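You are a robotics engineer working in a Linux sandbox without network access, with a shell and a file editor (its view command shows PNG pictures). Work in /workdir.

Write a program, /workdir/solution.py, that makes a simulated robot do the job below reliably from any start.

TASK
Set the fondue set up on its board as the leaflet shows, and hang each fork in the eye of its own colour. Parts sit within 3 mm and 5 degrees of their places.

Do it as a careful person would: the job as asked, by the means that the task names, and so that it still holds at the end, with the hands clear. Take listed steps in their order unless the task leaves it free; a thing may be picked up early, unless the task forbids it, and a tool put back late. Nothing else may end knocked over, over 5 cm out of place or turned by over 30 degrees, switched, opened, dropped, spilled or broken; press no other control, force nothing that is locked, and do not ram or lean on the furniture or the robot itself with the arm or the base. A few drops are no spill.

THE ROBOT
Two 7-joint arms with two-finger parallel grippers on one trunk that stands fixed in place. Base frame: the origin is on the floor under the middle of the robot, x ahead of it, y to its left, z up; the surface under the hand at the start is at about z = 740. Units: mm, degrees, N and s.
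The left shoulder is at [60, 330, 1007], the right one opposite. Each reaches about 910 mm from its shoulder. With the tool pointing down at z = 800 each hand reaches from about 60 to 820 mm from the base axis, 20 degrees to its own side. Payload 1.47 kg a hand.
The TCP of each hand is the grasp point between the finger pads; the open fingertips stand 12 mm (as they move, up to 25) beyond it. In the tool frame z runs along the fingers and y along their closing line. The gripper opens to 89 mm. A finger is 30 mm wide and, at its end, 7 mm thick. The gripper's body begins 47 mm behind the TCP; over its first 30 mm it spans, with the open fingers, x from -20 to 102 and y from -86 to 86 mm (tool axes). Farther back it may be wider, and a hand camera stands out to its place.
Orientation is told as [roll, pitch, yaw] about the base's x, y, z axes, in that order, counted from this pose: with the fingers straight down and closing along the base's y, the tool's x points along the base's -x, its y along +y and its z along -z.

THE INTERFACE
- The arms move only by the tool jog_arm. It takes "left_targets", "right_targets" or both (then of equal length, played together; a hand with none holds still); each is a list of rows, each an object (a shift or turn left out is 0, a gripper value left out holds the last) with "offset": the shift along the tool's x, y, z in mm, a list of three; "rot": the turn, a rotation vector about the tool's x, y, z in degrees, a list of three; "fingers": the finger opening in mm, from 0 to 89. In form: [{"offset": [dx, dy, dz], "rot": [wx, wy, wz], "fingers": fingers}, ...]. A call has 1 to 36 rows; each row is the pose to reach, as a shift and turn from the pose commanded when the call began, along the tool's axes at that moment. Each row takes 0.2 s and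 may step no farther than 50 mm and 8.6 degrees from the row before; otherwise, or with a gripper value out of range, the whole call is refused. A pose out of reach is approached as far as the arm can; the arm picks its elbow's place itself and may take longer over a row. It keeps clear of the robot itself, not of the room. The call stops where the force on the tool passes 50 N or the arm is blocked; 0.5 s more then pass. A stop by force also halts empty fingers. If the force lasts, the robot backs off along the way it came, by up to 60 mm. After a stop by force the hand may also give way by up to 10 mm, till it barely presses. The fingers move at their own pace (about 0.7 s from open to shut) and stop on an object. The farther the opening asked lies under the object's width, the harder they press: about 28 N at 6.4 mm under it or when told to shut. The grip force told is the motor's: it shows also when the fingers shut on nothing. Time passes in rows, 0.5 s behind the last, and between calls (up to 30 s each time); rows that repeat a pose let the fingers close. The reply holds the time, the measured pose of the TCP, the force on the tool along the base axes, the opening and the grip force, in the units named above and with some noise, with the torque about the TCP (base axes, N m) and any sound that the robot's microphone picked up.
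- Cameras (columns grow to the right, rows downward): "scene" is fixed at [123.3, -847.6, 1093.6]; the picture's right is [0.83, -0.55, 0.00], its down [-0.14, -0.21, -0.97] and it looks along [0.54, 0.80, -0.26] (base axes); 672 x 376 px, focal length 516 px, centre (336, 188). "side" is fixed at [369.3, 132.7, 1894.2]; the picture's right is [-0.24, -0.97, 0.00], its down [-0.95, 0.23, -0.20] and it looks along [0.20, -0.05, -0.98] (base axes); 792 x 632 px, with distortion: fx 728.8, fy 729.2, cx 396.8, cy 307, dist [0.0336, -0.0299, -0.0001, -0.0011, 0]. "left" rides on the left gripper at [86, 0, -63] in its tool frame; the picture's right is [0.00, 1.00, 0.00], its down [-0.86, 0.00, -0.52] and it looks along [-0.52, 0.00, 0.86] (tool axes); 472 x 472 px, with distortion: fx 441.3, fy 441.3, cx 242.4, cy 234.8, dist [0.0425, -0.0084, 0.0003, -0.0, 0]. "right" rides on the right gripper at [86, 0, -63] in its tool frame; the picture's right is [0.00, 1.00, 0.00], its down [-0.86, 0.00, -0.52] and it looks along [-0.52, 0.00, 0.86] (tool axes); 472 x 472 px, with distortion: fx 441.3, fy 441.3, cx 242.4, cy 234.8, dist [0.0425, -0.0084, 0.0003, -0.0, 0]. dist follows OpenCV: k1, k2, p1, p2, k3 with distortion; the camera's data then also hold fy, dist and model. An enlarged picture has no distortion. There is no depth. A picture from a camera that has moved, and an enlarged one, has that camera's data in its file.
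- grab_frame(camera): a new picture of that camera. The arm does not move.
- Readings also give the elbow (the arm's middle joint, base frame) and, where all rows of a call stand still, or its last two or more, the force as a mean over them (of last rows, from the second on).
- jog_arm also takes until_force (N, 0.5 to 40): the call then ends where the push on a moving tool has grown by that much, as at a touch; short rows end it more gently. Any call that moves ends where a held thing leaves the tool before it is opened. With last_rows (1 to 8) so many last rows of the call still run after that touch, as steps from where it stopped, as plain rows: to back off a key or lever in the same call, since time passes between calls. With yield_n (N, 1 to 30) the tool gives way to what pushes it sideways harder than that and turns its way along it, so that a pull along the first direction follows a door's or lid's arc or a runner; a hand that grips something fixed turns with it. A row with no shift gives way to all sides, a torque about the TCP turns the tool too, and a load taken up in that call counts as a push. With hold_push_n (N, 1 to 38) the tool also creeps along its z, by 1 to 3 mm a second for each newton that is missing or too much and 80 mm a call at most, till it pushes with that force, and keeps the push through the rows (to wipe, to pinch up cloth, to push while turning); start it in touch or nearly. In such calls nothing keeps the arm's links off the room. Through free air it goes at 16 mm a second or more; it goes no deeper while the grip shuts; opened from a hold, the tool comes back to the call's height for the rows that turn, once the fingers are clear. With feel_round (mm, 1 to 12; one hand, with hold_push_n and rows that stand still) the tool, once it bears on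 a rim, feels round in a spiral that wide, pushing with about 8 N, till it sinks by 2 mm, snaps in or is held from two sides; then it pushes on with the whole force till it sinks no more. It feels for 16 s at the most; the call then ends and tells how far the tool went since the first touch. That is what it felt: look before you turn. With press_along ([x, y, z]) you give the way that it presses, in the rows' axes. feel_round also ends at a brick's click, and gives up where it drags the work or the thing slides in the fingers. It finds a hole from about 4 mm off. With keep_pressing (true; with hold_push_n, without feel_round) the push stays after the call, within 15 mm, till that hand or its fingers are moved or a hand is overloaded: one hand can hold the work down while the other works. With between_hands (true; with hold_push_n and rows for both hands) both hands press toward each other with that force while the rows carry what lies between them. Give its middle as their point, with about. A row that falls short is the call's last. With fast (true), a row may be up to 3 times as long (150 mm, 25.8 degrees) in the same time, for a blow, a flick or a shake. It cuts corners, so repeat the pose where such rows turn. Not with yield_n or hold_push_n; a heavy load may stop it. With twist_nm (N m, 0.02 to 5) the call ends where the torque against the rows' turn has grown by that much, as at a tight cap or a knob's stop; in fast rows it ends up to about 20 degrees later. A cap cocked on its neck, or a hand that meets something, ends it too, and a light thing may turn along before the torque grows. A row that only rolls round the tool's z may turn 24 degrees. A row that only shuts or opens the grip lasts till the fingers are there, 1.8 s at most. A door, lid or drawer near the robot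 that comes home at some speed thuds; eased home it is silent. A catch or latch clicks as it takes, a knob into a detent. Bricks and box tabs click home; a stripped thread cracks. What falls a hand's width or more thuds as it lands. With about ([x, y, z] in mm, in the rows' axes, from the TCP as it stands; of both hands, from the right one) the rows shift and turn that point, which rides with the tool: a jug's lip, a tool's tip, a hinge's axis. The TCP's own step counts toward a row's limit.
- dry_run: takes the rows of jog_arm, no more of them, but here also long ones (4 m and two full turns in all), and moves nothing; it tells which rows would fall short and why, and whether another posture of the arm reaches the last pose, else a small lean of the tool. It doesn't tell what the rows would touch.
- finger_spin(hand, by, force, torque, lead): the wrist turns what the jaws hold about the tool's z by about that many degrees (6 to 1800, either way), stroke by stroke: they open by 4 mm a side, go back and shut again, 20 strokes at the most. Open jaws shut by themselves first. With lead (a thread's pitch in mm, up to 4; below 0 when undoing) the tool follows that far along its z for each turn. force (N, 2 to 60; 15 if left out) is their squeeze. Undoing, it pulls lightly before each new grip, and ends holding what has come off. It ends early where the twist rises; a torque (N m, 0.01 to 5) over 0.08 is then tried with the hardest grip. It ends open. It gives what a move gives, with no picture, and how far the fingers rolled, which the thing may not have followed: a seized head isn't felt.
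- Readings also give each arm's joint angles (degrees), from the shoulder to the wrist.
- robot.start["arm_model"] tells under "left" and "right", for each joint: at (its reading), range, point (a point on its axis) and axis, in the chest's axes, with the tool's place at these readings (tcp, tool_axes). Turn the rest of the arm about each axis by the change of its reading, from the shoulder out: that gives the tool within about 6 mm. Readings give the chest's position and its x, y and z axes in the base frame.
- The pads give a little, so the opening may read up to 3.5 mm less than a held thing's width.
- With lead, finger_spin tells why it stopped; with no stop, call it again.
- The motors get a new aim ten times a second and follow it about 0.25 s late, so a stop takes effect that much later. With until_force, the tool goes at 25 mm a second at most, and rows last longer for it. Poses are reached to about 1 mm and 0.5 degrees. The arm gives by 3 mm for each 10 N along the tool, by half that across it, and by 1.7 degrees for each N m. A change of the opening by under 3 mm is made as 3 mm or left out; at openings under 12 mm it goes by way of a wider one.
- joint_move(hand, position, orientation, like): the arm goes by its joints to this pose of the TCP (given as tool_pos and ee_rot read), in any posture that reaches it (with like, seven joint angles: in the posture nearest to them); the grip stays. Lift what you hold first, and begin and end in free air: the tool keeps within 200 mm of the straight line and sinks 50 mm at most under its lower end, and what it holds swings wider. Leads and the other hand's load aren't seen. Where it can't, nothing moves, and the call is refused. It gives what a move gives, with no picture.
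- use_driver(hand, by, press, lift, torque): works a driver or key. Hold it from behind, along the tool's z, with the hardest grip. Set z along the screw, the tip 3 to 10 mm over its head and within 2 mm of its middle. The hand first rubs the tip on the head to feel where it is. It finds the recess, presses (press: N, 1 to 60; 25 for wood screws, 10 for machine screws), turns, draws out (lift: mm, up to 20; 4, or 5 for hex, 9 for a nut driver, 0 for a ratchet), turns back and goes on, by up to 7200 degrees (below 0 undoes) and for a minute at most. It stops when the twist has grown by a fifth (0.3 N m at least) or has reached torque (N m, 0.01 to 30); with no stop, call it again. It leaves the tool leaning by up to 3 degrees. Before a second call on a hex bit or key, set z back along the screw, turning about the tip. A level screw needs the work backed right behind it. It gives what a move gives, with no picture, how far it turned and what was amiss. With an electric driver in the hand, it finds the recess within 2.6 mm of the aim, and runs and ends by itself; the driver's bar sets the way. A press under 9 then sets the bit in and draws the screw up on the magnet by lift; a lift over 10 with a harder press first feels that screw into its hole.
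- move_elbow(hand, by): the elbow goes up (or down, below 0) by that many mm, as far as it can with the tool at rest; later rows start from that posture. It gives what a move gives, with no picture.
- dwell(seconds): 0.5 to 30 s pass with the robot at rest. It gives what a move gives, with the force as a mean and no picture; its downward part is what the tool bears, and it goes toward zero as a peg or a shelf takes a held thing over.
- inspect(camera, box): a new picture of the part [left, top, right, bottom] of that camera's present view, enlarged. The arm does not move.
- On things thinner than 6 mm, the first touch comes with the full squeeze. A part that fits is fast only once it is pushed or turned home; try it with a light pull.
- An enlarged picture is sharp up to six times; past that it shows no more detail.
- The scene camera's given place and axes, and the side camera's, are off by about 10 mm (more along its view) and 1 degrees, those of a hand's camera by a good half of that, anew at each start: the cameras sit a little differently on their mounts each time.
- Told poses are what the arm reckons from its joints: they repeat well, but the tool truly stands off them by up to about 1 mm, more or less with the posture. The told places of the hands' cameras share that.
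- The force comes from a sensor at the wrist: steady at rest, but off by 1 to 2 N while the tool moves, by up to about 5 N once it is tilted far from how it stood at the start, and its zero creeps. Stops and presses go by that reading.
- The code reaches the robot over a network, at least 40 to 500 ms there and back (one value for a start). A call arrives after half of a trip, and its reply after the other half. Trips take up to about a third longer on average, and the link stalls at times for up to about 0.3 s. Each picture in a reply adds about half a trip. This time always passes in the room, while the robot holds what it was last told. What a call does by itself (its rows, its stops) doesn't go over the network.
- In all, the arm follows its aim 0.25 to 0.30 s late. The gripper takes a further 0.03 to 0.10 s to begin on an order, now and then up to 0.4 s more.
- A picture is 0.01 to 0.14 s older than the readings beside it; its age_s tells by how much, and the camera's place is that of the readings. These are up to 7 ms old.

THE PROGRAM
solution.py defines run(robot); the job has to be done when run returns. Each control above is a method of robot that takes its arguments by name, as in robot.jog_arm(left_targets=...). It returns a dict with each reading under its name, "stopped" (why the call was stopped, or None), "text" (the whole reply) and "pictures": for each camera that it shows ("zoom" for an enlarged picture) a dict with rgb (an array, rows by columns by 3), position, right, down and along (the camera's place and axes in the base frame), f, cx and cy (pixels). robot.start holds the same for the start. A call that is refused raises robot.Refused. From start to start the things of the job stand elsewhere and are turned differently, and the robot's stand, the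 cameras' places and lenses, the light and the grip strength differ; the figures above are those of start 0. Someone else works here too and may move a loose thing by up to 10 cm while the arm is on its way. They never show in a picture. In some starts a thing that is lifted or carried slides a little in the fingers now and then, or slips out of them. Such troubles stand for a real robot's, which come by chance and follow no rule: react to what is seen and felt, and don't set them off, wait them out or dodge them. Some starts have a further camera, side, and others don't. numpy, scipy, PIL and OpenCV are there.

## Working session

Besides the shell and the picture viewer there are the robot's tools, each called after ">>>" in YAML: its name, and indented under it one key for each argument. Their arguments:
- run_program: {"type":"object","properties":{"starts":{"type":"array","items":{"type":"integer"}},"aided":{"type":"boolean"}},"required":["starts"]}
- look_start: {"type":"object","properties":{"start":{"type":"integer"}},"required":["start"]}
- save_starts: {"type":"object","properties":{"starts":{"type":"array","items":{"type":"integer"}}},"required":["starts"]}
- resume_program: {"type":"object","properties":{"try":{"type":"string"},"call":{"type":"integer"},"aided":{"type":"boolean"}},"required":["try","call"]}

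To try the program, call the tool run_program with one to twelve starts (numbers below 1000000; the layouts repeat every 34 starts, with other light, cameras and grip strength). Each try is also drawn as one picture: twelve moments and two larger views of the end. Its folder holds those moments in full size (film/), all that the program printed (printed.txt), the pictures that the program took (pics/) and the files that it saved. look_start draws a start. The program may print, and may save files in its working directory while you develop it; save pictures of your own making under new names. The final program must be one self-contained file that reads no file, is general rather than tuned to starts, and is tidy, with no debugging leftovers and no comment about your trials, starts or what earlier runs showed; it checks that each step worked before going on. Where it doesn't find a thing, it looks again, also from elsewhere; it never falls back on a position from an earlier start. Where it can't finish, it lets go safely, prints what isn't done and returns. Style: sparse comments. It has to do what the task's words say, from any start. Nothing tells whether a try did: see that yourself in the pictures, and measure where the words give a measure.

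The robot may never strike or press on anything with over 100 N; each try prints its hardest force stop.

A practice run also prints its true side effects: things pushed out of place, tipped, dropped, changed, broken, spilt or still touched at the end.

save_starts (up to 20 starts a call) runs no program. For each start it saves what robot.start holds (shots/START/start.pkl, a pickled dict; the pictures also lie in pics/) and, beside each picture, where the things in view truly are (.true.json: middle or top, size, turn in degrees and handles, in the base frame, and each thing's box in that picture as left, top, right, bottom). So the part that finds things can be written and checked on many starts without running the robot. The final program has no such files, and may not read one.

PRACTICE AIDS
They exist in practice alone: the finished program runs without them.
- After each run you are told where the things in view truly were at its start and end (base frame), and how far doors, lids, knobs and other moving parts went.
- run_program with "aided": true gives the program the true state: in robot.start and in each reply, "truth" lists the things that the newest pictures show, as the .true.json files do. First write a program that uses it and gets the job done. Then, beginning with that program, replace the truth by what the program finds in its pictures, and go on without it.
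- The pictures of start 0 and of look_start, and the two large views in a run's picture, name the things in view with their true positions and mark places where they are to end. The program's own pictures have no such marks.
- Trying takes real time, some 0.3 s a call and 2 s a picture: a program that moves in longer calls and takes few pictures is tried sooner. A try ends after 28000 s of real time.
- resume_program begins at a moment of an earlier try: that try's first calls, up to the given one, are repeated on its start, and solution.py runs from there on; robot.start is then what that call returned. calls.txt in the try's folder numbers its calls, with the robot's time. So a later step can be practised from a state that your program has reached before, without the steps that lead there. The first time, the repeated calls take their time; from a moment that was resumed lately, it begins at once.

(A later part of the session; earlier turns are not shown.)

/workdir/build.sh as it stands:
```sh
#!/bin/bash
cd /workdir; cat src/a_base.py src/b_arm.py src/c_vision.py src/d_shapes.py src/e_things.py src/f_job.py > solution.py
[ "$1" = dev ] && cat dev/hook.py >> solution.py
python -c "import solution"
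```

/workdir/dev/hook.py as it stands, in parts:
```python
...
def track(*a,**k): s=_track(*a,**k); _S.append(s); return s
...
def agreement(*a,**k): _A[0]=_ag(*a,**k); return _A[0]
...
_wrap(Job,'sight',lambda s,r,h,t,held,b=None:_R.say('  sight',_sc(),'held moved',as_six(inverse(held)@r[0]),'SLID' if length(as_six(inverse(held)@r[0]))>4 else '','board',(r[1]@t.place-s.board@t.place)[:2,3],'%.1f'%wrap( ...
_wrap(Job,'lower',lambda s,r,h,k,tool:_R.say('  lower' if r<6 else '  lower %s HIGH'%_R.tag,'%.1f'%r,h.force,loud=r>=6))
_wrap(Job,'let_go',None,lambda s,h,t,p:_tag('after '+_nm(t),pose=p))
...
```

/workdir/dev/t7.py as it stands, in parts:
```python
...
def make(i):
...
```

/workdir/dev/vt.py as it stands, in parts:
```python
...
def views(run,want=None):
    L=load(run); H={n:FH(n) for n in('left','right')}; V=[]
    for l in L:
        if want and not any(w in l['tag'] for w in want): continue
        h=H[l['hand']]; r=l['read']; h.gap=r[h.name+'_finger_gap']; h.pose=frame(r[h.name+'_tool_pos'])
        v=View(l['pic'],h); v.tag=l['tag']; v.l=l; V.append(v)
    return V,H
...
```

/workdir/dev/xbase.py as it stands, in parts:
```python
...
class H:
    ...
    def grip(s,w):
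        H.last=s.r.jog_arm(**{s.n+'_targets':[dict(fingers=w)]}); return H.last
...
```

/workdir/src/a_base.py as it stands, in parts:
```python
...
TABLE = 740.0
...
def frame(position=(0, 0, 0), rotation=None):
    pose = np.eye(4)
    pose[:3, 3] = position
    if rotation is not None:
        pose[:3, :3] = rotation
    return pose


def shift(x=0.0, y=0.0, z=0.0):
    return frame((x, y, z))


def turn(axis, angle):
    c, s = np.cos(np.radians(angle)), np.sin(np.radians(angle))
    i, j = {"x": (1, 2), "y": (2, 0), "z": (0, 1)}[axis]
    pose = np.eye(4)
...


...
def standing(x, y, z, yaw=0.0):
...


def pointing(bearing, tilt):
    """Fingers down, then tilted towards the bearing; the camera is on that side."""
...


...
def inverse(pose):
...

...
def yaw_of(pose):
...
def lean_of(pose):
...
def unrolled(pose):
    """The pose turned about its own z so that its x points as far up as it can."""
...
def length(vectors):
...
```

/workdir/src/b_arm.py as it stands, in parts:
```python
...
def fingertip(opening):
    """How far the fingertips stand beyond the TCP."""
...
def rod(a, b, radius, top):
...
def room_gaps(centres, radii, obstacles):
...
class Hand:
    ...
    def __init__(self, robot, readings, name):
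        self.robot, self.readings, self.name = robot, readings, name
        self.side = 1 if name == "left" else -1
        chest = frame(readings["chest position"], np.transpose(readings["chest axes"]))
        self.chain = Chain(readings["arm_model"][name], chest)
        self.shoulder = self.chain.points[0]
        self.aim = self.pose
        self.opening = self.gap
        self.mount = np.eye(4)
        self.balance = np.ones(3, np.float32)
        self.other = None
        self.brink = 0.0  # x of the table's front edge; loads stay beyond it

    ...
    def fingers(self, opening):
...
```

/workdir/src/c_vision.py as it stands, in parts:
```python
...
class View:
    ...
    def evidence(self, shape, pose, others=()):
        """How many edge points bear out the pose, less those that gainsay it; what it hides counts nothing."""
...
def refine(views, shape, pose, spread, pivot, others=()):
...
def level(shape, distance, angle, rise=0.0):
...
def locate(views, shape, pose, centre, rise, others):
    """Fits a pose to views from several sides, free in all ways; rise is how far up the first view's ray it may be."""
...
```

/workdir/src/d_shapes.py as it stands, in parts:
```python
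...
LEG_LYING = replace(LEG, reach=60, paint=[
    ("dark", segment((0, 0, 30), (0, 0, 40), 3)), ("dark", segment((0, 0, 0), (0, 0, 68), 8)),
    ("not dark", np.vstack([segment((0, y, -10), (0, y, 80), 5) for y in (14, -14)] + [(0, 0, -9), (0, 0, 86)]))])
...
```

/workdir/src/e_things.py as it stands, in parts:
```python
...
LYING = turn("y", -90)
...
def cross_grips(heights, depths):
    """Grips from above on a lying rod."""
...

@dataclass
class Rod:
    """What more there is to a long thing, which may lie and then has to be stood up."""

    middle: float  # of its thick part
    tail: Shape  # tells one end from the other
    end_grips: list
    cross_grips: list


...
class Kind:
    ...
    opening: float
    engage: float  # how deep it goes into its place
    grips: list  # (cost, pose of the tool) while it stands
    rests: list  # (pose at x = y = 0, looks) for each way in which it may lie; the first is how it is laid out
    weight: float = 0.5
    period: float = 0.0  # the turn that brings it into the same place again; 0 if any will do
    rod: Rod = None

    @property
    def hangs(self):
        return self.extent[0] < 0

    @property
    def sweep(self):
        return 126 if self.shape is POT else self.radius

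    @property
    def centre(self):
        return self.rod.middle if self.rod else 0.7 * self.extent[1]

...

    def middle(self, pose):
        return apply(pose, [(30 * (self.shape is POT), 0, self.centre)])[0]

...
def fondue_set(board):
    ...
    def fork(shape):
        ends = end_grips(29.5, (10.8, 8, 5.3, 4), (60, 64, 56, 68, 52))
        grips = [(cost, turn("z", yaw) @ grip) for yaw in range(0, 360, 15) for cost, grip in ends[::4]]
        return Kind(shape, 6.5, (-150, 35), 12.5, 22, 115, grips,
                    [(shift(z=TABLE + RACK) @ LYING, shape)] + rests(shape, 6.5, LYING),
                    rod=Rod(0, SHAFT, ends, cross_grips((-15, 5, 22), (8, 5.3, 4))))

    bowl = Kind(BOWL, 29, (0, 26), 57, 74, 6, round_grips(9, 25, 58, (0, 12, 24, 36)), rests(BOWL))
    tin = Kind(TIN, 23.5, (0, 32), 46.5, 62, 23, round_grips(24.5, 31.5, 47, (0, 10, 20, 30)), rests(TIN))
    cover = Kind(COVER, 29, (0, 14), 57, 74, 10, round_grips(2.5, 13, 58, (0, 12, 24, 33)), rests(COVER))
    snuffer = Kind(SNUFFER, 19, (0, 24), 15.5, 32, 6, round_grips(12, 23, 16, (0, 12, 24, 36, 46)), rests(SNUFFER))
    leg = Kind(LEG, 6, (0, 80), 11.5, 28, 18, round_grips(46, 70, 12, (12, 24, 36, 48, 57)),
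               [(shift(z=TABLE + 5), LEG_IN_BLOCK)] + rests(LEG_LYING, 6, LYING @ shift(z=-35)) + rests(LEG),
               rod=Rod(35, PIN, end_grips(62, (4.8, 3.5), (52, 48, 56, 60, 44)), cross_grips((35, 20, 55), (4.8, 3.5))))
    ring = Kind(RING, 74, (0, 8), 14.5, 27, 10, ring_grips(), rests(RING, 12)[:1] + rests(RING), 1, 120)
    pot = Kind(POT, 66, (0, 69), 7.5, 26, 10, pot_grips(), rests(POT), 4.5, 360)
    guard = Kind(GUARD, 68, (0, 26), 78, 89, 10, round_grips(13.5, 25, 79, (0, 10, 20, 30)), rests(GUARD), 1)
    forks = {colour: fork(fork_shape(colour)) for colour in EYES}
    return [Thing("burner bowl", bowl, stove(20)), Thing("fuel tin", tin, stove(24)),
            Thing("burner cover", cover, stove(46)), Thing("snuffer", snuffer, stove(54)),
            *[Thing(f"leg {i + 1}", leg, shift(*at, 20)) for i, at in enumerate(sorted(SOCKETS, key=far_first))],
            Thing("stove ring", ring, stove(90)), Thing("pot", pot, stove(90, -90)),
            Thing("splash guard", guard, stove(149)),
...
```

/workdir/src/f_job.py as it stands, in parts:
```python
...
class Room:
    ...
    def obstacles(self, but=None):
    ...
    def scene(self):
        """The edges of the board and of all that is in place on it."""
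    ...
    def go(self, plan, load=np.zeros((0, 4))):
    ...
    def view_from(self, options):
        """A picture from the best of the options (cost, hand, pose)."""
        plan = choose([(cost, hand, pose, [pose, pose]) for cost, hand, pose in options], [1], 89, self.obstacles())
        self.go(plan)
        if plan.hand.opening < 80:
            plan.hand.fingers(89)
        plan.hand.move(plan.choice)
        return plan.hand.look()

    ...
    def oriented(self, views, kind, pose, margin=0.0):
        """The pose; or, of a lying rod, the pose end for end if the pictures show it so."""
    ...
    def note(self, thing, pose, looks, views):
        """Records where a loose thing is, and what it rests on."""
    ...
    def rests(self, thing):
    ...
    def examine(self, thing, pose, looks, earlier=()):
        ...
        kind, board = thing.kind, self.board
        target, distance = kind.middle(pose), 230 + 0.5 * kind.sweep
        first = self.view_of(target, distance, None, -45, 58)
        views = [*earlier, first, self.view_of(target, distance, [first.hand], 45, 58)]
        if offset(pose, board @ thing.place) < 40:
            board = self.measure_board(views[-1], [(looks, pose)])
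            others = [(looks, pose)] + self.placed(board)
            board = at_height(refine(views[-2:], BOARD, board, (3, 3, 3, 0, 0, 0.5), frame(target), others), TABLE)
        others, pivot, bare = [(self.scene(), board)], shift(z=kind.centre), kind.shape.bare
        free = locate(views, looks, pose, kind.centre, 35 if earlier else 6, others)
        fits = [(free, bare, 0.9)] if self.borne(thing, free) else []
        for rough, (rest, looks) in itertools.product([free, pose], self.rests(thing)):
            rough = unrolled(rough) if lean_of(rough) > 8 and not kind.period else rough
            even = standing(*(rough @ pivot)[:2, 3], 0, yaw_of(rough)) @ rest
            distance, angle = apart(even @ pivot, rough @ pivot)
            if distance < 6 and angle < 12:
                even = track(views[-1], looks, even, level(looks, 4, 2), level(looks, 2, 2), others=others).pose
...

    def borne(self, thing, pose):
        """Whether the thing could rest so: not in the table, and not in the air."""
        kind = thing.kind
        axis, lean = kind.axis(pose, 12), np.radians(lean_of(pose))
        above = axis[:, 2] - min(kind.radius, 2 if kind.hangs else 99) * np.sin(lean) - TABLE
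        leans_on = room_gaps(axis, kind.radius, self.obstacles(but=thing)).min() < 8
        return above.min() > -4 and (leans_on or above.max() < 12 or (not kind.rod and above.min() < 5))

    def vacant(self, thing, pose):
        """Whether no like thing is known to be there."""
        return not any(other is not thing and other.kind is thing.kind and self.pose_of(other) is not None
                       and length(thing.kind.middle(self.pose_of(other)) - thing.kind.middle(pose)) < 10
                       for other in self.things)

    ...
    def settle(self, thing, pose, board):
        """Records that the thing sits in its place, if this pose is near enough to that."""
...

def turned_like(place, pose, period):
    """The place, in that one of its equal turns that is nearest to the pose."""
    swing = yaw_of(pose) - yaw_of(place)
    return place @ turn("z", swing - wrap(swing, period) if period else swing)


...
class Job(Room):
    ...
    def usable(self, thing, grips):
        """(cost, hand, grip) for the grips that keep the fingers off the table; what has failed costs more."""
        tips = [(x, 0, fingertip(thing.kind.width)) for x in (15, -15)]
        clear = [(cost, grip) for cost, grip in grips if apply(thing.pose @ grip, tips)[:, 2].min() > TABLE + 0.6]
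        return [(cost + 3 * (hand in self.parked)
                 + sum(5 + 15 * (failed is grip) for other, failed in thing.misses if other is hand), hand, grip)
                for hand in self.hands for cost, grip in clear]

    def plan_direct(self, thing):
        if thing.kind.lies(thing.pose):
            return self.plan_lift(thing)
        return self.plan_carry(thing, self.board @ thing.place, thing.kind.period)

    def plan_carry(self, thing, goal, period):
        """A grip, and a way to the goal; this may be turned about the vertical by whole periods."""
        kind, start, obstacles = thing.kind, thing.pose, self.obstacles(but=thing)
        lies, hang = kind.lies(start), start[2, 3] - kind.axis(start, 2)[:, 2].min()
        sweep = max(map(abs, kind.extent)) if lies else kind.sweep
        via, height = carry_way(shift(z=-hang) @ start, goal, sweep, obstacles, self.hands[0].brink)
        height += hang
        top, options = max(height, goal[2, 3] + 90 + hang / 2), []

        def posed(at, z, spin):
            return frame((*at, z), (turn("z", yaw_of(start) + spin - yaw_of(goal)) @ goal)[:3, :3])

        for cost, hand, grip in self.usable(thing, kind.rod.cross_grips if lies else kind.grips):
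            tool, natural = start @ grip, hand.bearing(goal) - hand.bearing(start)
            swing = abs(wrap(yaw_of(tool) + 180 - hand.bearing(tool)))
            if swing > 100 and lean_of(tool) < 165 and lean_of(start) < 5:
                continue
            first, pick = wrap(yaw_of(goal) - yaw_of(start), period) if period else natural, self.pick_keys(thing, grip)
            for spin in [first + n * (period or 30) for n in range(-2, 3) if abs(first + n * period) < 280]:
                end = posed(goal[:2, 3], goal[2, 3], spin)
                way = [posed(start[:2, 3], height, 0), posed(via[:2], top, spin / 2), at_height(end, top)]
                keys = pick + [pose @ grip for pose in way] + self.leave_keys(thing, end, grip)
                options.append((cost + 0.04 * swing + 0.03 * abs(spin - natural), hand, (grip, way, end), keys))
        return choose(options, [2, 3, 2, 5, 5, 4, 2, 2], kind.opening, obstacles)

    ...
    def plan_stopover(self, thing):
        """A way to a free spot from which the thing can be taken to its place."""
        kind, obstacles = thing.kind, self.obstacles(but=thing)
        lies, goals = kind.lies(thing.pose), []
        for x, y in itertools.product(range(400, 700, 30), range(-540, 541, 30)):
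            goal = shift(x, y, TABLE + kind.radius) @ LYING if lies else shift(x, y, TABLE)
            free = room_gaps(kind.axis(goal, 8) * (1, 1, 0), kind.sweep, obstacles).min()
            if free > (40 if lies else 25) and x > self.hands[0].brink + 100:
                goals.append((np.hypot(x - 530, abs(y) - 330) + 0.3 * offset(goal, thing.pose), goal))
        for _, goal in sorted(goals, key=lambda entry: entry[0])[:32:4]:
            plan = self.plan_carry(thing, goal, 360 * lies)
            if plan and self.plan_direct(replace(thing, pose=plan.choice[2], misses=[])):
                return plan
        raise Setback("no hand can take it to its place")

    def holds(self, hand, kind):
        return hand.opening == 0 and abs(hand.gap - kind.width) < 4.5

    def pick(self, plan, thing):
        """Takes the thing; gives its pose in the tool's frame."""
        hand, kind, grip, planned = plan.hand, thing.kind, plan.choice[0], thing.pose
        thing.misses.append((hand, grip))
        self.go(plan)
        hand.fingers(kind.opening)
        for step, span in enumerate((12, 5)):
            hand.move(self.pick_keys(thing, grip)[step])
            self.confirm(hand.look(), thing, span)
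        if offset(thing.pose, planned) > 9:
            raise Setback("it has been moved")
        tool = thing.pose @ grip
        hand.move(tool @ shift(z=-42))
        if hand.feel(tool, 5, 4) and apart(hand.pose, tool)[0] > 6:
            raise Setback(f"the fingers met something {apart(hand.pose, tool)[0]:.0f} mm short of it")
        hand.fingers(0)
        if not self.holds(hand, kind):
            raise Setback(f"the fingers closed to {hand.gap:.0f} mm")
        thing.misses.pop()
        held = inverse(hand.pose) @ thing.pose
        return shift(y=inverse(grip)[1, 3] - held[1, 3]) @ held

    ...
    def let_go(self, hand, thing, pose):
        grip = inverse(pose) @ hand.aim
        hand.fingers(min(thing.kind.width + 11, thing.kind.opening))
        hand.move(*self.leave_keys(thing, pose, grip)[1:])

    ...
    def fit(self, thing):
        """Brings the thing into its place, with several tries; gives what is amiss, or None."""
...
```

View /workdir/dev/m.png

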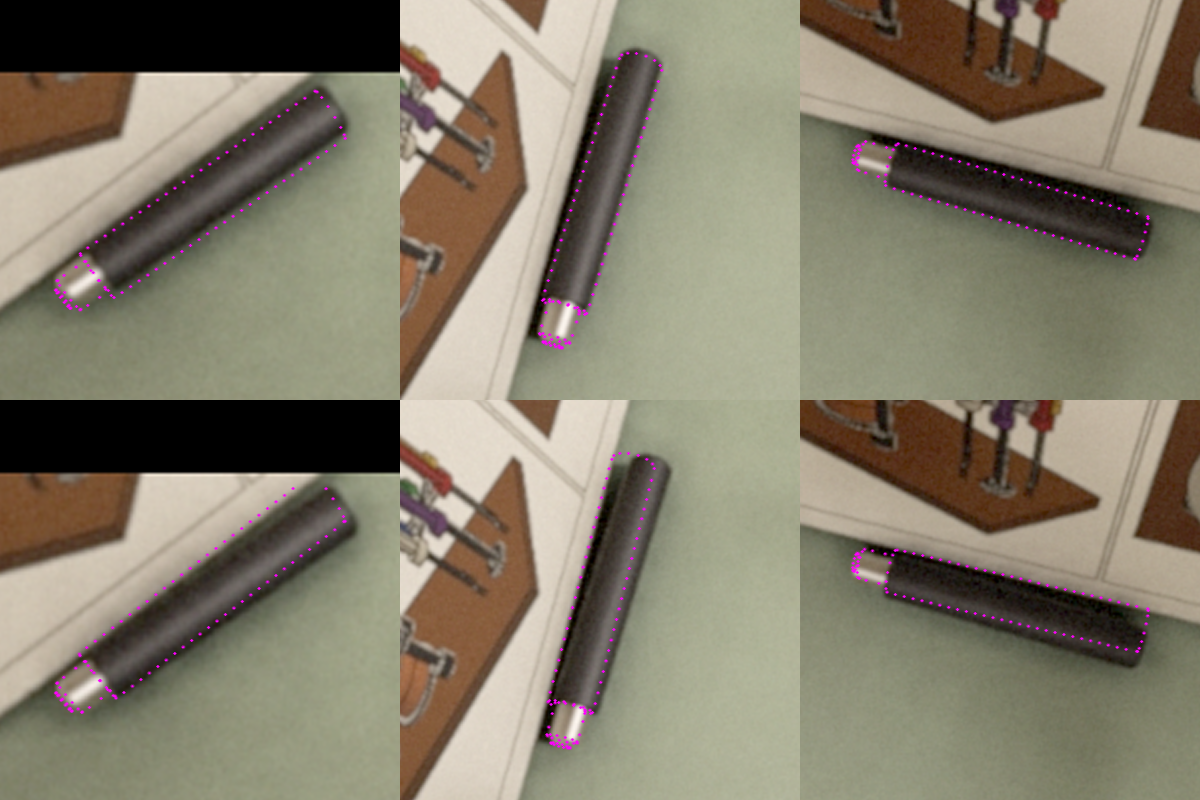

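```bash
cd /workdir && python - <<'EOF'
p='src/f_job.py'; s=open(p).read()
def rep(a,b):
    global s
    assert s.count(a)==1,(s.count(a),a)
    s=s.replace(a,b)
rep(s[s.index('        others, pivot, bare = [(self.scene(), board)]'):s.index('    def borne(')],'''        others, bare = [(self.scene(), board)], kind.shape.bare
        free = locate(views, looks, pose, kind.centre, 35 if earlier else 6, others)
        fits = [(1, *fit) for rough in (free, pose) for fit in self.at_rest(views, thing, rough, others)]
        if self.borne(thing, free) and not any(alike(fit[1], free, kind.centre, 6, 2.5) for fit in fits):
            fits.append((0.8 if kind.rod else 0.9, free, bare))
        fits = [fit for fit in fits if agreement(views, bare, fit[1], others) > 0.6 and self.vacant(thing, fit[1])]
        if not fits:
            return False
        _, pose, looks = max(fits, key=lambda fit: fit[0] * sum(view.evidence(bare, fit[1], others) for view in views))
        pose = self.oriented(views, kind, kind.unrolled(pose))
        if not self.settle(thing, pose, board):
            self.note(thing, pose, looks, views)
        return True

    def at_rest(self, views, thing, rough, others):
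        """(pose, looks) for each usual way of lying that is near the rough pose."""
        kind = thing.kind
        for rest, looks in self.rests(thing):
            pose = standing(*(rough @ shift(z=kind.centre))[:2, 3], 0, yaw_of(kind.unrolled(rough))) @ rest
            if alike(pose, rough, kind.centre, 6, 12):
                pose = track(views[-1], looks, pose, level(looks, 4, 2), level(looks, 2, 2), others=others).pose
                yield refine(views, looks, pose, level(looks, 2, 2), frame(kind.middle(pose)), others), looks

''')
rep(s[s.index('    def borne('):s.index('    def vacant(')],'''    def borne(self, thing, pose):
        """Whether the thing could rest so: not in the table, and not in the air."""
        kind = thing.kind
        axis = kind.axis(pose, 12)
        heights = axis[:, 2] - (2 if kind.hangs else kind.radius) * np.sin(np.radians(lean_of(pose))) - TABLE
        propped = room_gaps(axis, kind.radius, self.obstacles(but=thing)).min() < 8
        return heights.min() > -4 and (propped or (heights.max() < 12 if kind.rod else heights.min() < 5))

''')
rep('''def turned_like(''','''def alike(a, b, centre, distance, angle):
    """Whether two poses have nearly the same axis, and the same point at this height on it."""
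    relative = inverse(a @ shift(z=centre)) @ b @ shift(z=centre)
    return length(relative[:3, 3]) < distance and lean_of(relative) < angle


def turned_like(''')
# end-to-end grips
rep('''        tips = [(x, 0, fingertip(thing.kind.width)) for x in (15, -15)]
''','''        tips = [(x, 0, fingertip(thing.kind.jaws(grips[0][1])[0])) for x in (15, -15)]
''')
rep('''thing.place, thing.kind.period)

    def plan_carry(self, thing, goal, period):
        """A grip, and a way''','''thing.place, thing.kind.period, thing.kind.grips)

    def plan_carry(self, thing, goal, period, grips):
        """One of the grips, and a way''')
rep('self.usable(thing, kind.rod.cross_grips if lies else kind.grips)','self.usable(thing, grips)')
rep('[2, 3, 2, 5, 5, 4, 2, 2], kind.opening, obstacles)','[2, 3, 2, 5, 5, 4, 2, 2], kind.jaws(grips[0][1])[1], obstacles)')
rep('''            plan = self.plan_carry(thing, goal, 360 * lies)
            if plan and''','''            plans = [self.plan_carry(thing, goal, 360 * lies, grips)
                     for grips in (kind.rod.level_grips if lies else [kind.grips])]
            plan = max(filter(None, plans), key=lambda plan: plan.score, default=None)
            if plan and''')
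rep('''    def holds(self, hand, kind):
        return hand.opening == 0 and abs(hand.gap - kind.width) < 4.5

''','')
rep('''        self.go(plan)
        hand.fingers(kind.opening)
''','''        self.go(plan)
        hand.width, opening = kind.jaws(grip)
        hand.fingers(opening)
''')
s=s.replace('self.holds(hand, kind)','hand.holds')
rep('hand.fingers(min(thing.kind.width + 11, thing.kind.opening))','hand.fingers(min(hand.width + 11, thing.kind.jaws(grip)[1]))')
open(p,'w').write(s)
p='src/b_arm.py'; s=open(p).read()
rep('''        self.opening = self.gap
''','''        self.opening = self.gap
        self.width = 0.0  # of what it is meant to hold
''')
rep('''    @property
    def force(self):
        return np.array(self.readings[f"{self.name}_contact_force"])
''','''    @property
    def holds(self):
        return self.opening == 0 and abs(self.gap - self.width) < 4.5
''')
open(p,'w').write(s)
p='src/e_things.py'; s=open(p).read()
rep('''@dataclass
class Rod:''','''def lengthwise_grips():
    """Grips on the two ends of a lying leg, for when it has rolled against something or out of easy reach."""
    rises = [(tilt, back, back * np.tan(np.radians(tilt))) for tilt in (0, 8, 14, 20, 28, 38, 50, 58)
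             for back in range(3, 28, 3) if back < 30 * np.cos(np.radians(tilt)) - 1]
    return [(6 + 0.1 * tilt + 0.6 * rise ** 2 + 0.3 * abs(back - 15) * (tilt < 10),
             shift(z=40) @ inverse(LYING) @ turn("z", side) @ shift(-back, 0, -5) @ pointing(0, tilt)
             @ shift(15, 0, -fingertip(80))) for side in (90, -90) for tilt, back, rise in rises if rise < 6.2]


@dataclass
class Rod:''')
rep('''    end_grips: list
    cross_grips: list
''','''    end_grips: list  # in which it can be stood up
    level_grips: list  # families of grips in which it can be moved as it lies
''')
rep('''    def middle(self, pose):''','''    def unrolled(self, pose):
        return unrolled(pose) if lean_of(pose) > 8 and not self.period else pose

    def jaws(self, grip):
        """The width between the pads in this grip, and an opening that clears it."""
        return (self.extent[1], 89) if abs(grip[2, 1]) > 0.9 else (self.width, self.opening)

    def middle(self, pose):''')
rep('ends, cross_grips((-15, 5, 22), (8, 5.3, 4))))','ends, [cross_grips((-15, 5, 22), (8, 5.3, 4))]))')
rep('''(52, 48, 56, 60, 44)), cross_grips((35, 20, 55), (4.8, 3.5))))''','''(52, 48, 56, 60, 44)),
                       [cross_grips((35, 20, 55), (4.8, 3.5)), lengthwise_grips()]))''')
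open(p,'w').write(s)
p='dev/hook.py'; s=open(p).read()
rep("h.force,","_R.last[h.name+'_contact_force'],")
open(p,'w').write(s)
EOF
./build.sh dev; cd dev; cat > t8.py <<'EOF'
# can a lying leg be taken, over a grid of places?
from t7 import *
def setup(i,upto):
    J=make(i)
    for t in J.things:
        if t.name==upto: return J,t
        t.pose=None; t.sits=t.place
def can(J,t):
    if J.plan_direct(t): return 'D'
    try: p=J.plan_stopover(t)
    except Setback: return '-'
    return 'E' if t.kind.jaws(p.choice[0])[1]==89 else 'c'
if __name__=='__main__':
  for i in eval(sys.argv[1]):
    J,t=setup(i,'leg 2'); t.looks=LEG_LYING; out=[]; t0=time.time(); lie=shift(z=6)@LYING@shift(z=-40)
    print(i,'leaflet',J.leaflet[:2,3],'board',J.board[:2,3])
    for gap in (7,10,14):
        row=''
        for y in (-160,-80,0,80,160): t.pose=J.leaflet@shift(-gap,y)@turn('z',90)@lie; row+=can(J,t)
        print('  leaflet gap',gap,row,flush=True)
    for gap in (6.5,10):
        row=''
        for at,yaw in [((x,85+gap),0) for x in(-200,-100,0)]+[((x,-85-gap),0) for x in(-200,-100,0)]+[((55+gap,0),90),((-255-gap,0),90)]: t.pose=J.board@shift(*at)@turn('z',yaw)@lie; row+=can(J,t)
        print('  board gap',gap,row,'%.0fs'%(time.time()-t0),flush=True)
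EOF
(OMP_NUM_THREADS=1 timeout 550 python t8.py '[24,3]' > t8a.txt 2>&1 &);  OMP_NUM_THREADS=1 timeout 550 python t8.py '[0,7]'; cat t8a.txt
```

```text
0 leaflet [882.  88.] board [ 685. -110.]
  leaflet gap 7 --EEE
  leaflet gap 10 --EEE
  leaflet gap 14 --EEE
  board gap 6.5 ---EEE-E 23s
  board gap 10 ---EEE-E 33s
7 leaflet [858.  26.] board [ 659. -105.]
  leaflet gap 7 ----E
  leaflet gap 10 ----E
  leaflet gap 14 ----E
  board gap 6.5 ---EEE-- 29s
  board gap 10 ---EEE-- 39s
24 leaflet [796.  30.] board [ 592. -105.]
  leaflet gap 7 EEEEE
  leaflet gap 10 E-EEE
  leaflet gap 14 E-EEE
  board gap 6.5 E--EEE-- 22s
  board gap 10 EE-EEE-- 30s
3 leaflet [835. -68.] board [ 660. -150.]
  leaflet gap 7 E-E-E
  leaflet gap 10 E-E-E
  leaflet gap 14 E-E-E
  board gap 6.5 ---EEE-E 27s
  board gap 10 ---EEE-E 36s
```

```bash
cd /workdir && python - <<'EOF'
p='src/e_things.py'; s=open(p).read()
s=s.replace("for back in range(3, 28, 3) if","for back in range(0, 28, 3) if").replace("0.3 * abs(back - 15) * (tilt < 10),","0.3 * abs(back - 15) * (tilt < 10) + 8 * (back == 0),")
open(p,'w').write(s)
EOF
./build.sh dev; sed -n 160,176p runs/017_start58/calls.txt
```

```text
160 281.2 s jog_arm
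161 281.2 s grab_frame
162 282.6 s jog_arm
163 282.6 s grab_frame
164 283.9 s jog_arm
165 287.1 s jog_arm
166 288.0 s jog_arm
167 292.1 s jog_arm
168 293.2 s jog_arm
169 294.5 s jog_arm
170 296.1 s joint_move
171 298.3 s joint_move
172 299.6 s joint_move
173 300.9 s joint_move
174 301.9 s jog_arm
175 303.1 s jog_arm
176 303.1 s grab_frame
```

>>> run_program:
  starts: [58,62,63,64,65,66]
  aided: true

```text
start 58: the program ran to its end; ended at 608 s after 386 calls; force stops 0; side effects: none; picture: runs/018_start58/film.png
truly, at the start (base frame, mm): fondue board middle [590.0, -5.0, 812.0], turned -89.0 degrees; stove leg middle [705.0, -243.0, 785.0], turned -84.0 degrees; stove leg middle [709.0, -283.0, 785.0], turned -84.0 degrees; stove leg middle [713.0, -323.0, 785.0], turned -84.0 degrees; burner bowl middle [413.0, 81.0, 753.0], turned 56.0 degrees; fuel tin middle [408.0, -65.0, 756.0], turned 85.0 degrees; burner cover middle [404.0, -174.0, 747.0], turned 38.0 degrees; burner snuffer middle [777.0, -478.0, 752.0], turned 157.0 degrees; stove ring middle [420.0, 231.0, 756.0], turned -93.0 degrees; fondue pot middle [618.0, 493.0, 775.0], turned -131.0 degrees; splash guard middle [642.0, 249.0, 753.0], turned -84.0 degrees; red fondue fork middle [554.0, -346.0, 761.0], turned -99.0 degrees; yellow fondue fork middle [569.0, -246.0, 761.0], turned -99.0 degrees; green fondue fork middle [543.0, -414.0, 761.0], turned -99.0 degrees; blue fondue fork middle [559.0, -313.0, 761.0], turned -99.0 degrees; white fondue fork middle [564.0, -279.0, 761.0], turned -99.0 degrees
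truly, at the end (base frame, mm): fondue board middle [590.0, -5.0, 812.0], turned -89.0 degrees; stove leg middle [705.0, -243.0, 785.0], turned -84.0 degrees; stove leg middle [709.0, -283.0, 785.0], turned -84.0 degrees; stove leg middle [713.0, -323.0, 785.0], turned -84.0 degrees; burner bowl middle [588.0, 57.0, 773.0], turned 61.0 degrees; fuel tin middle [589.0, 56.0, 780.0], turned 107.0 degrees; burner cover middle [589.0, 56.0, 793.0], turned 66.0 degrees; burner snuffer middle [700.0, -511.0, 753.0], turned 97.0 degrees; stove ring middle [420.0, 231.0, 756.0], turned -93.0 degrees; fondue pot middle [618.0, 493.0, 775.0], turned -131.0 degrees; splash guard middle [642.0, 249.0, 753.0], turned -84.0 degrees; red fondue fork middle [554.0, -346.0, 761.0], turned -99.0 degrees; yellow fondue fork middle [569.0, -246.0, 761.0], turned -99.0 degrees; green fondue fork middle [543.0, -414.0, 761.0], turned -99.0 degrees; blue fondue fork middle [559.0, -313.0, 761.0], turned -99.0 degrees; white fondue fork middle [564.0, -279.0, 761.0], turned -99.0 degrees
[69]    [stopped] left the tool moved [ 9. -1. 74.] gap 0.0
[69]   SETBACK look burner_bowl in transfer: slip 
[83]   examine burner bowl True 0.97 loose rel [ -25.  -177.8  -20. ] lean 0.0 yaw 92.7 err[ 0.   0.2 -0. ] 
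[152]    [stopped] left the tool moved [-0.  0. 69.] gap 0.0
[152]   SETBACK look snuffer in transfer: slip 
[166]   examine snuffer True 0.89 loose rel [554.4 170.9 -54. ] lean 0.0 yaw 89.4 err[-0.4 -0.6  0. ] 
[177]    [stopped] left the tool moved [ 0.  1. 78.] gap 0.0
[177]   SETBACK look snuffer in transfer: slip 
[197]   examine snuffer False 0.45   
[212]   examine snuffer False 0.42   
[223]   examine snuffer True 0.64 loose rel [328.4 127.1 -31.7] lean 64.2 yaw 140.3 err[ 19.6 241.   33.3] 
[223]   SETBACK examine snuffer in transfer: no hand can take it to its place 
[236]   examine snuffer False 0.55   
[248]   examine snuffer True 0.64 loose rel [219.2 224.  -18.5] lean 11.2 yaw 25.1 err[115.3 351.1  46.5] 
[253]   SETBACK look snuffer in confirm: it is not as it was 0.22/1.00
[269]   examine snuffer True 0.64 loose rel [221.8 224.9 -23.8] lean 20.8 yaw 0.3 err[116.2 348.6  41.2] 
[269]   SETBACK examine snuffer in transfer: no hand can take it to its place 
[282]   examine snuffer False 0.32   
[295]   examine snuffer True 0.64 loose rel [220.9 226.2 -16.4] lean 20.0 yaw 25.3 err[117.5 349.5  48.6] 
[302]   SETBACK look snuffer in confirm: it is not as it was 0.24/1.00
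[317]   examine snuffer False 0.58   
[329]   examine snuffer False 0.60   
[341]   examine snuffer False 0.39   
[352]   examine snuffer True 0.61 loose rel [354.6 128.3 -38.7] lean 54.6 yaw 39.3 err[ 21.  214.8  26.3] 
[352]   SETBACK examine snuffer in transfer: no hand can take it to its place 
[370]   examine snuffer True 0.64 loose rel [396.4 -13.4 -44.3] lean 43.4 yaw -9.5 err[-120.3  171.5   20.7] 
[370]   SETBACK examine snuffer in transfer: no hand can take it to its place 
[381]   examine snuffer True 0.62 loose rel [424.2 -26.9 -53.8] lean 5.4 yaw 66.0 err[-133.5  143.6   11.2] 
[381]   SETBACK examine snuffer in transfer: no hand can take it to its place 
The snuffer is not in place: no hand can take it to its place
Not done: snuffer, leg 1, leg 2, leg 3, stove ring, pot, splash guard, green fork, yellow fork, blue fork, red fork, white fork, purple fork
rss 495 time 608

start 62: the program ran to its end; ended at 900 s after 431 calls; force stops 0; side effects: none; picture: runs/018_start62/film.png
truly, at the start (base frame, mm): fondue board middle [622.0, -107.0, 812.0], turned -91.0 degrees; stove leg middle [673.0, -339.0, 785.0], turned -78.0 degrees; stove leg middle [681.0, -378.0, 785.0], turned -78.0 degrees; stove leg middle [689.0, -418.0, 785.0], turned -78.0 degrees; burner bowl middle [458.0, -80.0, 753.0], turned -121.0 degrees; fuel tin middle [357.0, -283.0, 756.0], turned -1.0 degrees; burner cover middle [412.0, -203.0, 747.0], turned -64.0 degrees; burner snuffer middle [807.0, -596.0, 752.0], turned -17.0 degrees; stove ring middle [447.0, 172.0, 756.0], turned -96.0 degrees; fondue pot middle [547.0, 403.0, 775.0], turned 92.0 degrees; splash guard middle [624.0, 188.0, 753.0], turned -95.0 degrees; red fondue fork middle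 [466.0, -459.0, 761.0], turned -100.0 degrees; yellow fondue fork middle [483.0, -359.0, 761.0], turned -100.0 degrees; green fondue fork middle [455.0, -526.0, 761.0], turned -100.0 degrees; blue fondue fork middle [472.0, -426.0, 761.0], turned -100.0 degrees; white fondue fork middle [478.0, -392.0, 761.0], turned -100.0 degrees
truly, at the end (base frame, mm): fondue board middle [622.0, -107.0, 812.0], turned -91.0 degrees; stove leg middle [591.0, -98.0, 800.0], turned -83.0 degrees; stove leg middle [593.0, 9.0, 800.0], turned -41.0 degrees; stove leg middle [685.0, -46.0, 800.0], turned -46.0 degrees; burner bowl middle [624.0, -45.0, 773.0], turned -109.0 degrees; fuel tin middle [624.0, -45.0, 780.0], turned 29.0 degrees; burner cover middle [624.0, -45.0, 793.0], turned -42.0 degrees; burner snuffer middle [624.0, -46.0, 806.0], turned 30.0 degrees; stove ring middle [633.0, -45.0, 834.0], turned -91.0 degrees; fondue pot middle [593.0, -44.0, 865.0], turned -92.0 degrees; splash guard middle [624.0, -46.0, 902.0], turned -114.0 degrees; red fondue fork middle [617.0, -243.0, 862.0], turned 114.0 degrees; yellow fondue fork middle [648.0, -226.0, 862.0], turned 85.0 degrees; green fondue fork middle [651.0, -189.0, 862.0], turned 89.0 degrees; blue fondue fork middle [620.0, -170.0, 862.0], turned 121.0 degrees; white fondue fork middle [589.0, -188.0, 862.0], turned 90.0 degrees
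The fondue set is up.
rss 489 time 900

start 63: the program ran to its end; ended at 388 s after 185 calls; force stops 0; side effects: none; picture: runs/018_start63/film.png
truly, at the start (base frame, mm): fondue board middle [610.0, 100.0, 812.0], turned -90.0 degrees; stove leg middle [660.0, -161.0, 785.0], turned -80.0 degrees; stove leg middle [667.0, -201.0, 785.0], turned -80.0 degrees; stove leg middle [674.0, -240.0, 785.0], turned -80.0 degrees; burner bowl middle [476.0, 89.0, 753.0], turned 89.0 degrees; fuel tin middle [395.0, 78.0, 756.0], turned -154.0 degrees; burner cover middle [415.0, -23.0, 747.0], turned 97.0 degrees; burner snuffer middle [635.0, -372.0, 752.0], turned 175.0 degrees; stove ring middle [427.0, 260.0, 756.0], turned -92.0 degrees; fondue pot middle [582.0, 526.0, 775.0], turned -70.0 degrees; splash guard middle [630.0, 340.0, 753.0], turned -90.0 degrees; red fondue fork middle [478.0, -238.0, 761.0], turned -89.0 degrees; yellow fondue fork middle [477.0, -136.0, 761.0], turned -89.0 degrees; green fondue fork middle [478.0, -306.0, 761.0], turned -89.0 degrees; blue fondue fork middle [477.0, -204.0, 761.0], turned -89.0 degrees; white fondue fork middle [477.0, -170.0, 761.0], turned -89.0 degrees
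truly, at the end (base frame, mm): fondue board middle [617.0, 79.0, 812.0], turned -90.0 degrees; stove leg middle [660.0, -161.0, 785.0], turned -80.0 degrees; stove leg middle [667.0, -201.0, 785.0], turned -80.0 degrees; stove leg middle [674.0, -240.0, 785.0], turned -80.0 degrees; burner bowl middle [489.0, 94.0, 753.0], turned 91.0 degrees; fuel tin middle [395.0, 78.0, 756.0], turned -154.0 degrees; burner cover middle [415.0, -23.0, 747.0], turned 97.0 degrees; burner snuffer middle [635.0, -372.0, 752.0], turned 175.0 degrees; stove ring middle [427.0, 260.0, 756.0], turned -92.0 degrees; fondue pot middle [582.0, 526.0, 775.0], turned -70.0 degrees; splash guard middle [630.0, 340.0, 753.0], turned -90.0 degrees; red fondue fork middle [478.0, -238.0, 761.0], turned -89.0 degrees; yellow fondue fork middle [477.0, -136.0, 761.0], turned -89.0 degrees; green fondue fork middle [478.0, -306.0, 761.0], turned -89.0 degrees; blue fondue fork middle [477.0, -204.0, 761.0], turned -89.0 degrees; white fondue fork middle [477.0, -170.0, 761.0], turned -89.0 degrees
[68]    [stopped] left the tool moved [46. 26. 97.] gap 0.0
[68]   SETBACK look burner_bowl in transfer: slip 
[78]   examine burner bowl True 0.70 loose rel [ 4.4 -4.5 -0. ] lean 0.0 yaw -0.0 err[115.4  62.6  20. ] 
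[85]   SETBACK look burner_bowl in pick: it has been moved 
[94]   examine burner bowl True 0.70 loose rel [ 3.8 -4.5 -0. ] lean 0.0 yaw -0.0 err[115.4  63.1  20. ] 
[101]   SETBACK look burner_bowl in pick: it has been moved 
[110]   examine burner bowl True 0.70 loose rel [  0.    0.8 -20. ] lean 0.0 yaw -8.0 err[120.6  67.   -0. ] 
[110]   SETBACK examine burner_bowl in transfer: no hand can take it to its place 
[118]   examine burner bowl True 0.70 loose rel [ -0.3   0.7 -20. ] lean 0.0 yaw 49.0 err[120.6  67.3  -0. ] 
[118]   SETBACK examine burner_bowl in transfer: no hand can take it to its place 
[126]   examine burner bowl True 0.71 loose rel [ -0.1   0.8 -20. ] lean 0.0 yaw 51.7 err[120.7  67.   -0. ] 
[126]   SETBACK examine burner_bowl in transfer: no hand can take it to its place 
[134]   examine burner bowl True 0.70 loose rel [ 4.2 -4.4 -0. ] lean 0.0 yaw -0.0 err[115.4  62.8  20. ] 
[143]   SETBACK look burner_bowl in pick: it has been moved 
[152]   examine burner bowl True 0.78 loose rel [ 3.  -3.4 -0. ] lean 0.0 yaw -0.0 err[116.5  64.   20. ] 
[159]   SETBACK look burner_bowl in pick: it has been moved 
[168]   examine burner bowl True 0.85 loose rel [ -1.9   4.3 -13.1] lean 10.4 yaw 97.4 err[124.1  68.9   6.9] 
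[180]    [stopped] left the tool moved [142.  86.  23.] gap 0.0
[180]   SETBACK look burner_bowl in pick: the fingers closed to 0 mm 
The burner bowl is not in place: the fingers closed to 0 mm
Not done: burner bowl, fuel tin, burner cover, snuffer, leg 1, leg 2, leg 3, stove ring, pot, splash guard, green fork, yellow fork, blue fork, red fork, white fork, purple fork
rss 499 time 388

start 64: the program ran to its end; ended at 860 s after 496 calls; force stops 0; side effects: none; picture: runs/018_start64/film.png
truly, at the start (base frame, mm): fondue board middle [507.0, -5.0, 812.0], turned -90.0 degrees; stove leg middle [634.0, -241.0, 785.0], turned -87.0 degrees; stove leg middle [636.0, -281.0, 785.0], turned -87.0 degrees; stove leg middle [638.0, -321.0, 785.0], turned -87.0 degrees; burner bowl middle [504.0, 423.0, 753.0], turned -93.0 degrees; fuel tin middle [348.0, 42.0, 756.0], turned -31.0 degrees; burner cover middle [345.0, -125.0, 747.0], turned -22.0 degrees; burner snuffer middle [653.0, -395.0, 752.0], turned 76.0 degrees; stove ring middle [405.0, 265.0, 756.0], turned -91.0 degrees; fondue pot middle [760.0, 361.0, 775.0], turned 81.0 degrees; splash guard middle [560.0, 275.0, 753.0], turned -90.0 degrees; red fondue fork middle [471.0, -311.0, 761.0], turned -98.0 degrees; yellow fondue fork middle [485.0, -210.0, 761.0], turned -98.0 degrees; green fondue fork middle [462.0, -379.0, 761.0], turned -98.0 degrees; blue fondue fork middle [476.0, -278.0, 761.0], turned -98.0 degrees; white fondue fork middle [480.0, -244.0, 761.0], turned -98.0 degrees
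truly, at the end (base frame, mm): fondue board middle [507.0, -4.0, 812.0], turned -90.0 degrees; stove leg middle [476.0, 4.0, 800.0], turned -118.0 degrees; stove leg middle [476.0, 111.0, 800.0], turned -32.0 degrees; stove leg middle [569.0, 57.0, 800.0], turned -51.0 degrees; burner bowl middle [507.0, 58.0, 773.0], turned -135.0 degrees; fuel tin middle [507.0, 57.0, 780.0], turned -18.0 degrees; burner cover middle [507.0, 58.0, 793.0], turned -9.0 degrees; burner snuffer middle [508.0, 57.0, 806.0], turned 123.0 degrees; stove ring middle [517.0, 57.0, 834.0], turned -90.0 degrees; fondue pot middle [477.0, 56.0, 864.0], turned -89.0 degrees; splash guard middle [508.0, 58.0, 901.0], turned -111.0 degrees; red fondue fork middle [508.0, -140.0, 862.0], turned 113.0 degrees; yellow fondue fork middle [538.0, -122.0, 862.0], turned 128.0 degrees; green fondue fork middle [539.0, -86.0, 862.0], turned 117.0 degrees; blue fondue fork middle [508.0, -68.0, 862.0], turned 135.0 degrees; white fondue fork middle [477.0, -86.0, 862.0], turned 150.0 degrees
[93]    [stopped] left the tool moved [159.  15. 114.] gap 16.4
[93]   SETBACK look fuel_tin in transfer: slip 
[112]   examine fuel tin True 1.00 loose rel [ 0.7  1.6 -4. ] lean 0.0 yaw -0.0 err[ 1.5 -0.8 -4. ] 
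[141]   SETBACK look burner_cover in pick: the fingers closed to 0 mm 
[155]   examine burner cover True 0.99 loose rel [  94.3 -167.3  -46. ] lean 0.0 yaw 88.3 err[ 0.4 -0.7  0. ] 
[227]    [stopped] left the tool moved [-1. -0. 74.] gap 0.0
[227]   SETBACK look leg_2 in transfer: slip 
[240]   examine leg 2 True 0.45 loose rel [393.  157.6 -15. ] lean 0.0 yaw 89.9 err[0.2 0.6 0. ] 
The fondue set is up.
rss 492 time 860

start 65: the program ran to its end; ended at 882 s after 443 calls; force stops 0; side effects: none; picture: runs/018_start65/film.png
truly, at the start (base frame, mm): fondue board middle [667.0, 39.0, 812.0], turned -87.0 degrees; stove leg middle [708.0, -215.0, 785.0], turned -95.0 degrees; stove leg middle [705.0, -254.0, 785.0], turned -95.0 degrees; stove leg middle [701.0, -294.0, 785.0], turned -95.0 degrees; burner bowl middle [454.0, 48.0, 753.0], turned -6.0 degrees; fuel tin middle [477.0, 143.0, 756.0], turned -20.0 degrees; burner cover middle [494.0, -69.0, 747.0], turned -105.0 degrees; burner snuffer middle [734.0, -373.0, 752.0], turned -60.0 degrees; stove ring middle [508.0, 292.0, 756.0], turned -78.0 degrees; fondue pot middle [707.0, 518.0, 775.0], turned 142.0 degrees; splash guard middle [699.0, 294.0, 753.0], turned -90.0 degrees; red fondue fork middle [517.0, -275.0, 761.0], turned -79.0 degrees; yellow fondue fork middle [499.0, -175.0, 761.0], turned -79.0 degrees; green fondue fork middle [530.0, -342.0, 761.0], turned -79.0 degrees; blue fondue fork middle [511.0, -242.0, 761.0], turned -79.0 degrees; white fondue fork middle [505.0, -209.0, 761.0], turned -79.0 degrees
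truly, at the end (base frame, mm): fondue board middle [667.0, 39.0, 812.0], turned -87.0 degrees; stove leg middle [725.0, 104.0, 800.0], turned -73.0 degrees; stove leg middle [635.0, 46.0, 800.0], turned -99.0 degrees; stove leg middle [629.0, 153.0, 800.0], turned -58.0 degrees; burner bowl middle [664.0, 101.0, 773.0], turned 9.0 degrees; fuel tin middle [664.0, 100.0, 780.0], turned -16.0 degrees; burner cover middle [664.0, 101.0, 793.0], turned -83.0 degrees; burner snuffer middle [664.0, 101.0, 806.0], turned -20.0 degrees; stove ring middle [673.0, 102.0, 834.0], turned -87.0 degrees; fondue pot middle [634.0, 101.0, 864.0], turned -87.0 degrees; splash guard middle [664.0, 100.0, 901.0], turned -108.0 degrees; red fondue fork middle [672.0, -96.0, 862.0], turned 126.0 degrees; yellow fondue fork middle [703.0, -76.0, 862.0], turned 126.0 degrees; green fondue fork middle [701.0, -41.0, 862.0], turned 99.0 degrees; blue fondue fork middle [670.0, -24.0, 862.0], turned 132.0 degrees; white fondue fork middle [639.0, -43.0, 862.0], turned 116.0 degrees
[239]   set down pot [580. 510. 740.]
The fondue set is up.
rss 492 time 882

start 66: the program ran to its end; ended at 1232 s after 658 calls; force stops 0; side effects: none; picture: runs/018_start66/film.png
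truly, at the start (base frame, mm): fondue board middle [535.0, 0.0, 812.0], turned -90.0 degrees; stove leg middle [670.0, -203.0, 785.0], turned -109.0 degrees; stove leg middle [657.0, -241.0, 785.0], turned -109.0 degrees; stove leg middle [644.0, -279.0, 785.0], turned -109.0 degrees; burner bowl middle [387.0, -96.0, 753.0], turned -65.0 degrees; fuel tin middle [321.0, 2.0, 756.0], turned -125.0 degrees; burner cover middle [303.0, -231.0, 747.0], turned -38.0 degrees; burner snuffer middle [413.0, -502.0, 752.0], turned 27.0 degrees; stove ring middle [394.0, 263.0, 756.0], turned -113.0 degrees; fondue pot middle [642.0, 436.0, 775.0], turned 100.0 degrees; splash guard middle [598.0, 260.0, 753.0], turned -83.0 degrees; red fondue fork middle [462.0, -333.0, 761.0], turned -97.0 degrees; yellow fondue fork middle [474.0, -232.0, 761.0], turned -97.0 degrees; green fondue fork middle [454.0, -401.0, 761.0], turned -97.0 degrees; blue fondue fork middle [466.0, -300.0, 761.0], turned -97.0 degrees; white fondue fork middle [470.0, -266.0, 761.0], turned -97.0 degrees
truly, at the end (base frame, mm): fondue board middle [535.0, 0.0, 812.0], turned -90.0 degrees; stove leg middle [504.0, 8.0, 800.0], turned -144.0 degrees; stove leg middle [503.0, 116.0, 800.0], turned -73.0 degrees; stove leg middle [597.0, 62.0, 800.0], turned -78.0 degrees; burner bowl middle [535.0, 62.0, 773.0], turned -42.0 degrees; fuel tin middle [535.0, 61.0, 780.0], turned -99.0 degrees; burner cover middle [535.0, 62.0, 793.0], turned -24.0 degrees; burner snuffer middle [536.0, 62.0, 806.0], turned 93.0 degrees; stove ring middle [545.0, 62.0, 834.0], turned -90.0 degrees; fondue pot middle [504.0, 60.0, 864.0], turned -89.0 degrees; splash guard middle [535.0, 61.0, 901.0], turned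 -105.0 degrees; red fondue fork middle [535.0, -136.0, 862.0], turned -165.0 degrees; yellow fondue fork middle [565.0, -118.0, 862.0], turned 112.0 degrees; green fondue fork middle [566.0, -82.0, 862.0], turned 116.0 degrees; blue fondue fork middle [535.0, -64.0, 862.0], turned 119.0 degrees; white fondue fork middle [504.0, -82.0, 862.0], turned 47.0 degrees
[110]    [stopped] left the tool moved [ 0.  0. 78.] gap 3.2
[110]   SETBACK look burner_cover in transfer: slip 
[124]   examine burner cover True 0.94 loose rel [ 286.9 -240.8  -46. ] lean 0.0 yaw 85.8 err[ 0.8  0.3 -0. ] 
[305]    [stopped] left the tool moved [ -2.   0. 150.] gap 0.0
[305]   SETBACK look green_fork in transfer: slip 
[319]   examine green fork True 0.77 loose rel [ 299.7 -189.1 -159. ] lean 90.0 yaw 78.7 err[-0.9 -1.  -0. ] 
[429]   examine red fork False 0.43   
[429]   SETBACK examine red_fork in transfer: it is not in its place 
[442]   examine red fork True 0.92 loose rel [  54.4 -104.3 -173.5] lean 90.0 yaw 100.3 err[-113.3  -20.     0.5] 
[476]   SETBACK look red_fork in pick: the fingers met something 14 mm short of it 
[488]   examine red fork True 0.92 loose rel [  54.3 -104.4 -173.5] lean 90.0 yaw 101.0 err[-113.4  -19.8    0.5] 
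[514]   SETBACK look red_fork in pick: the fingers met something 13 mm short of it 
[526]   examine red fork True 0.92 loose rel [  54.4 -104.2 -173.5] lean 90.0 yaw 101.0 err[-113.2  -19.9    0.5] 
[561]   set down red fork [490.  390.  746.5]
The fondue set is up.
rss 492 time 1232
```

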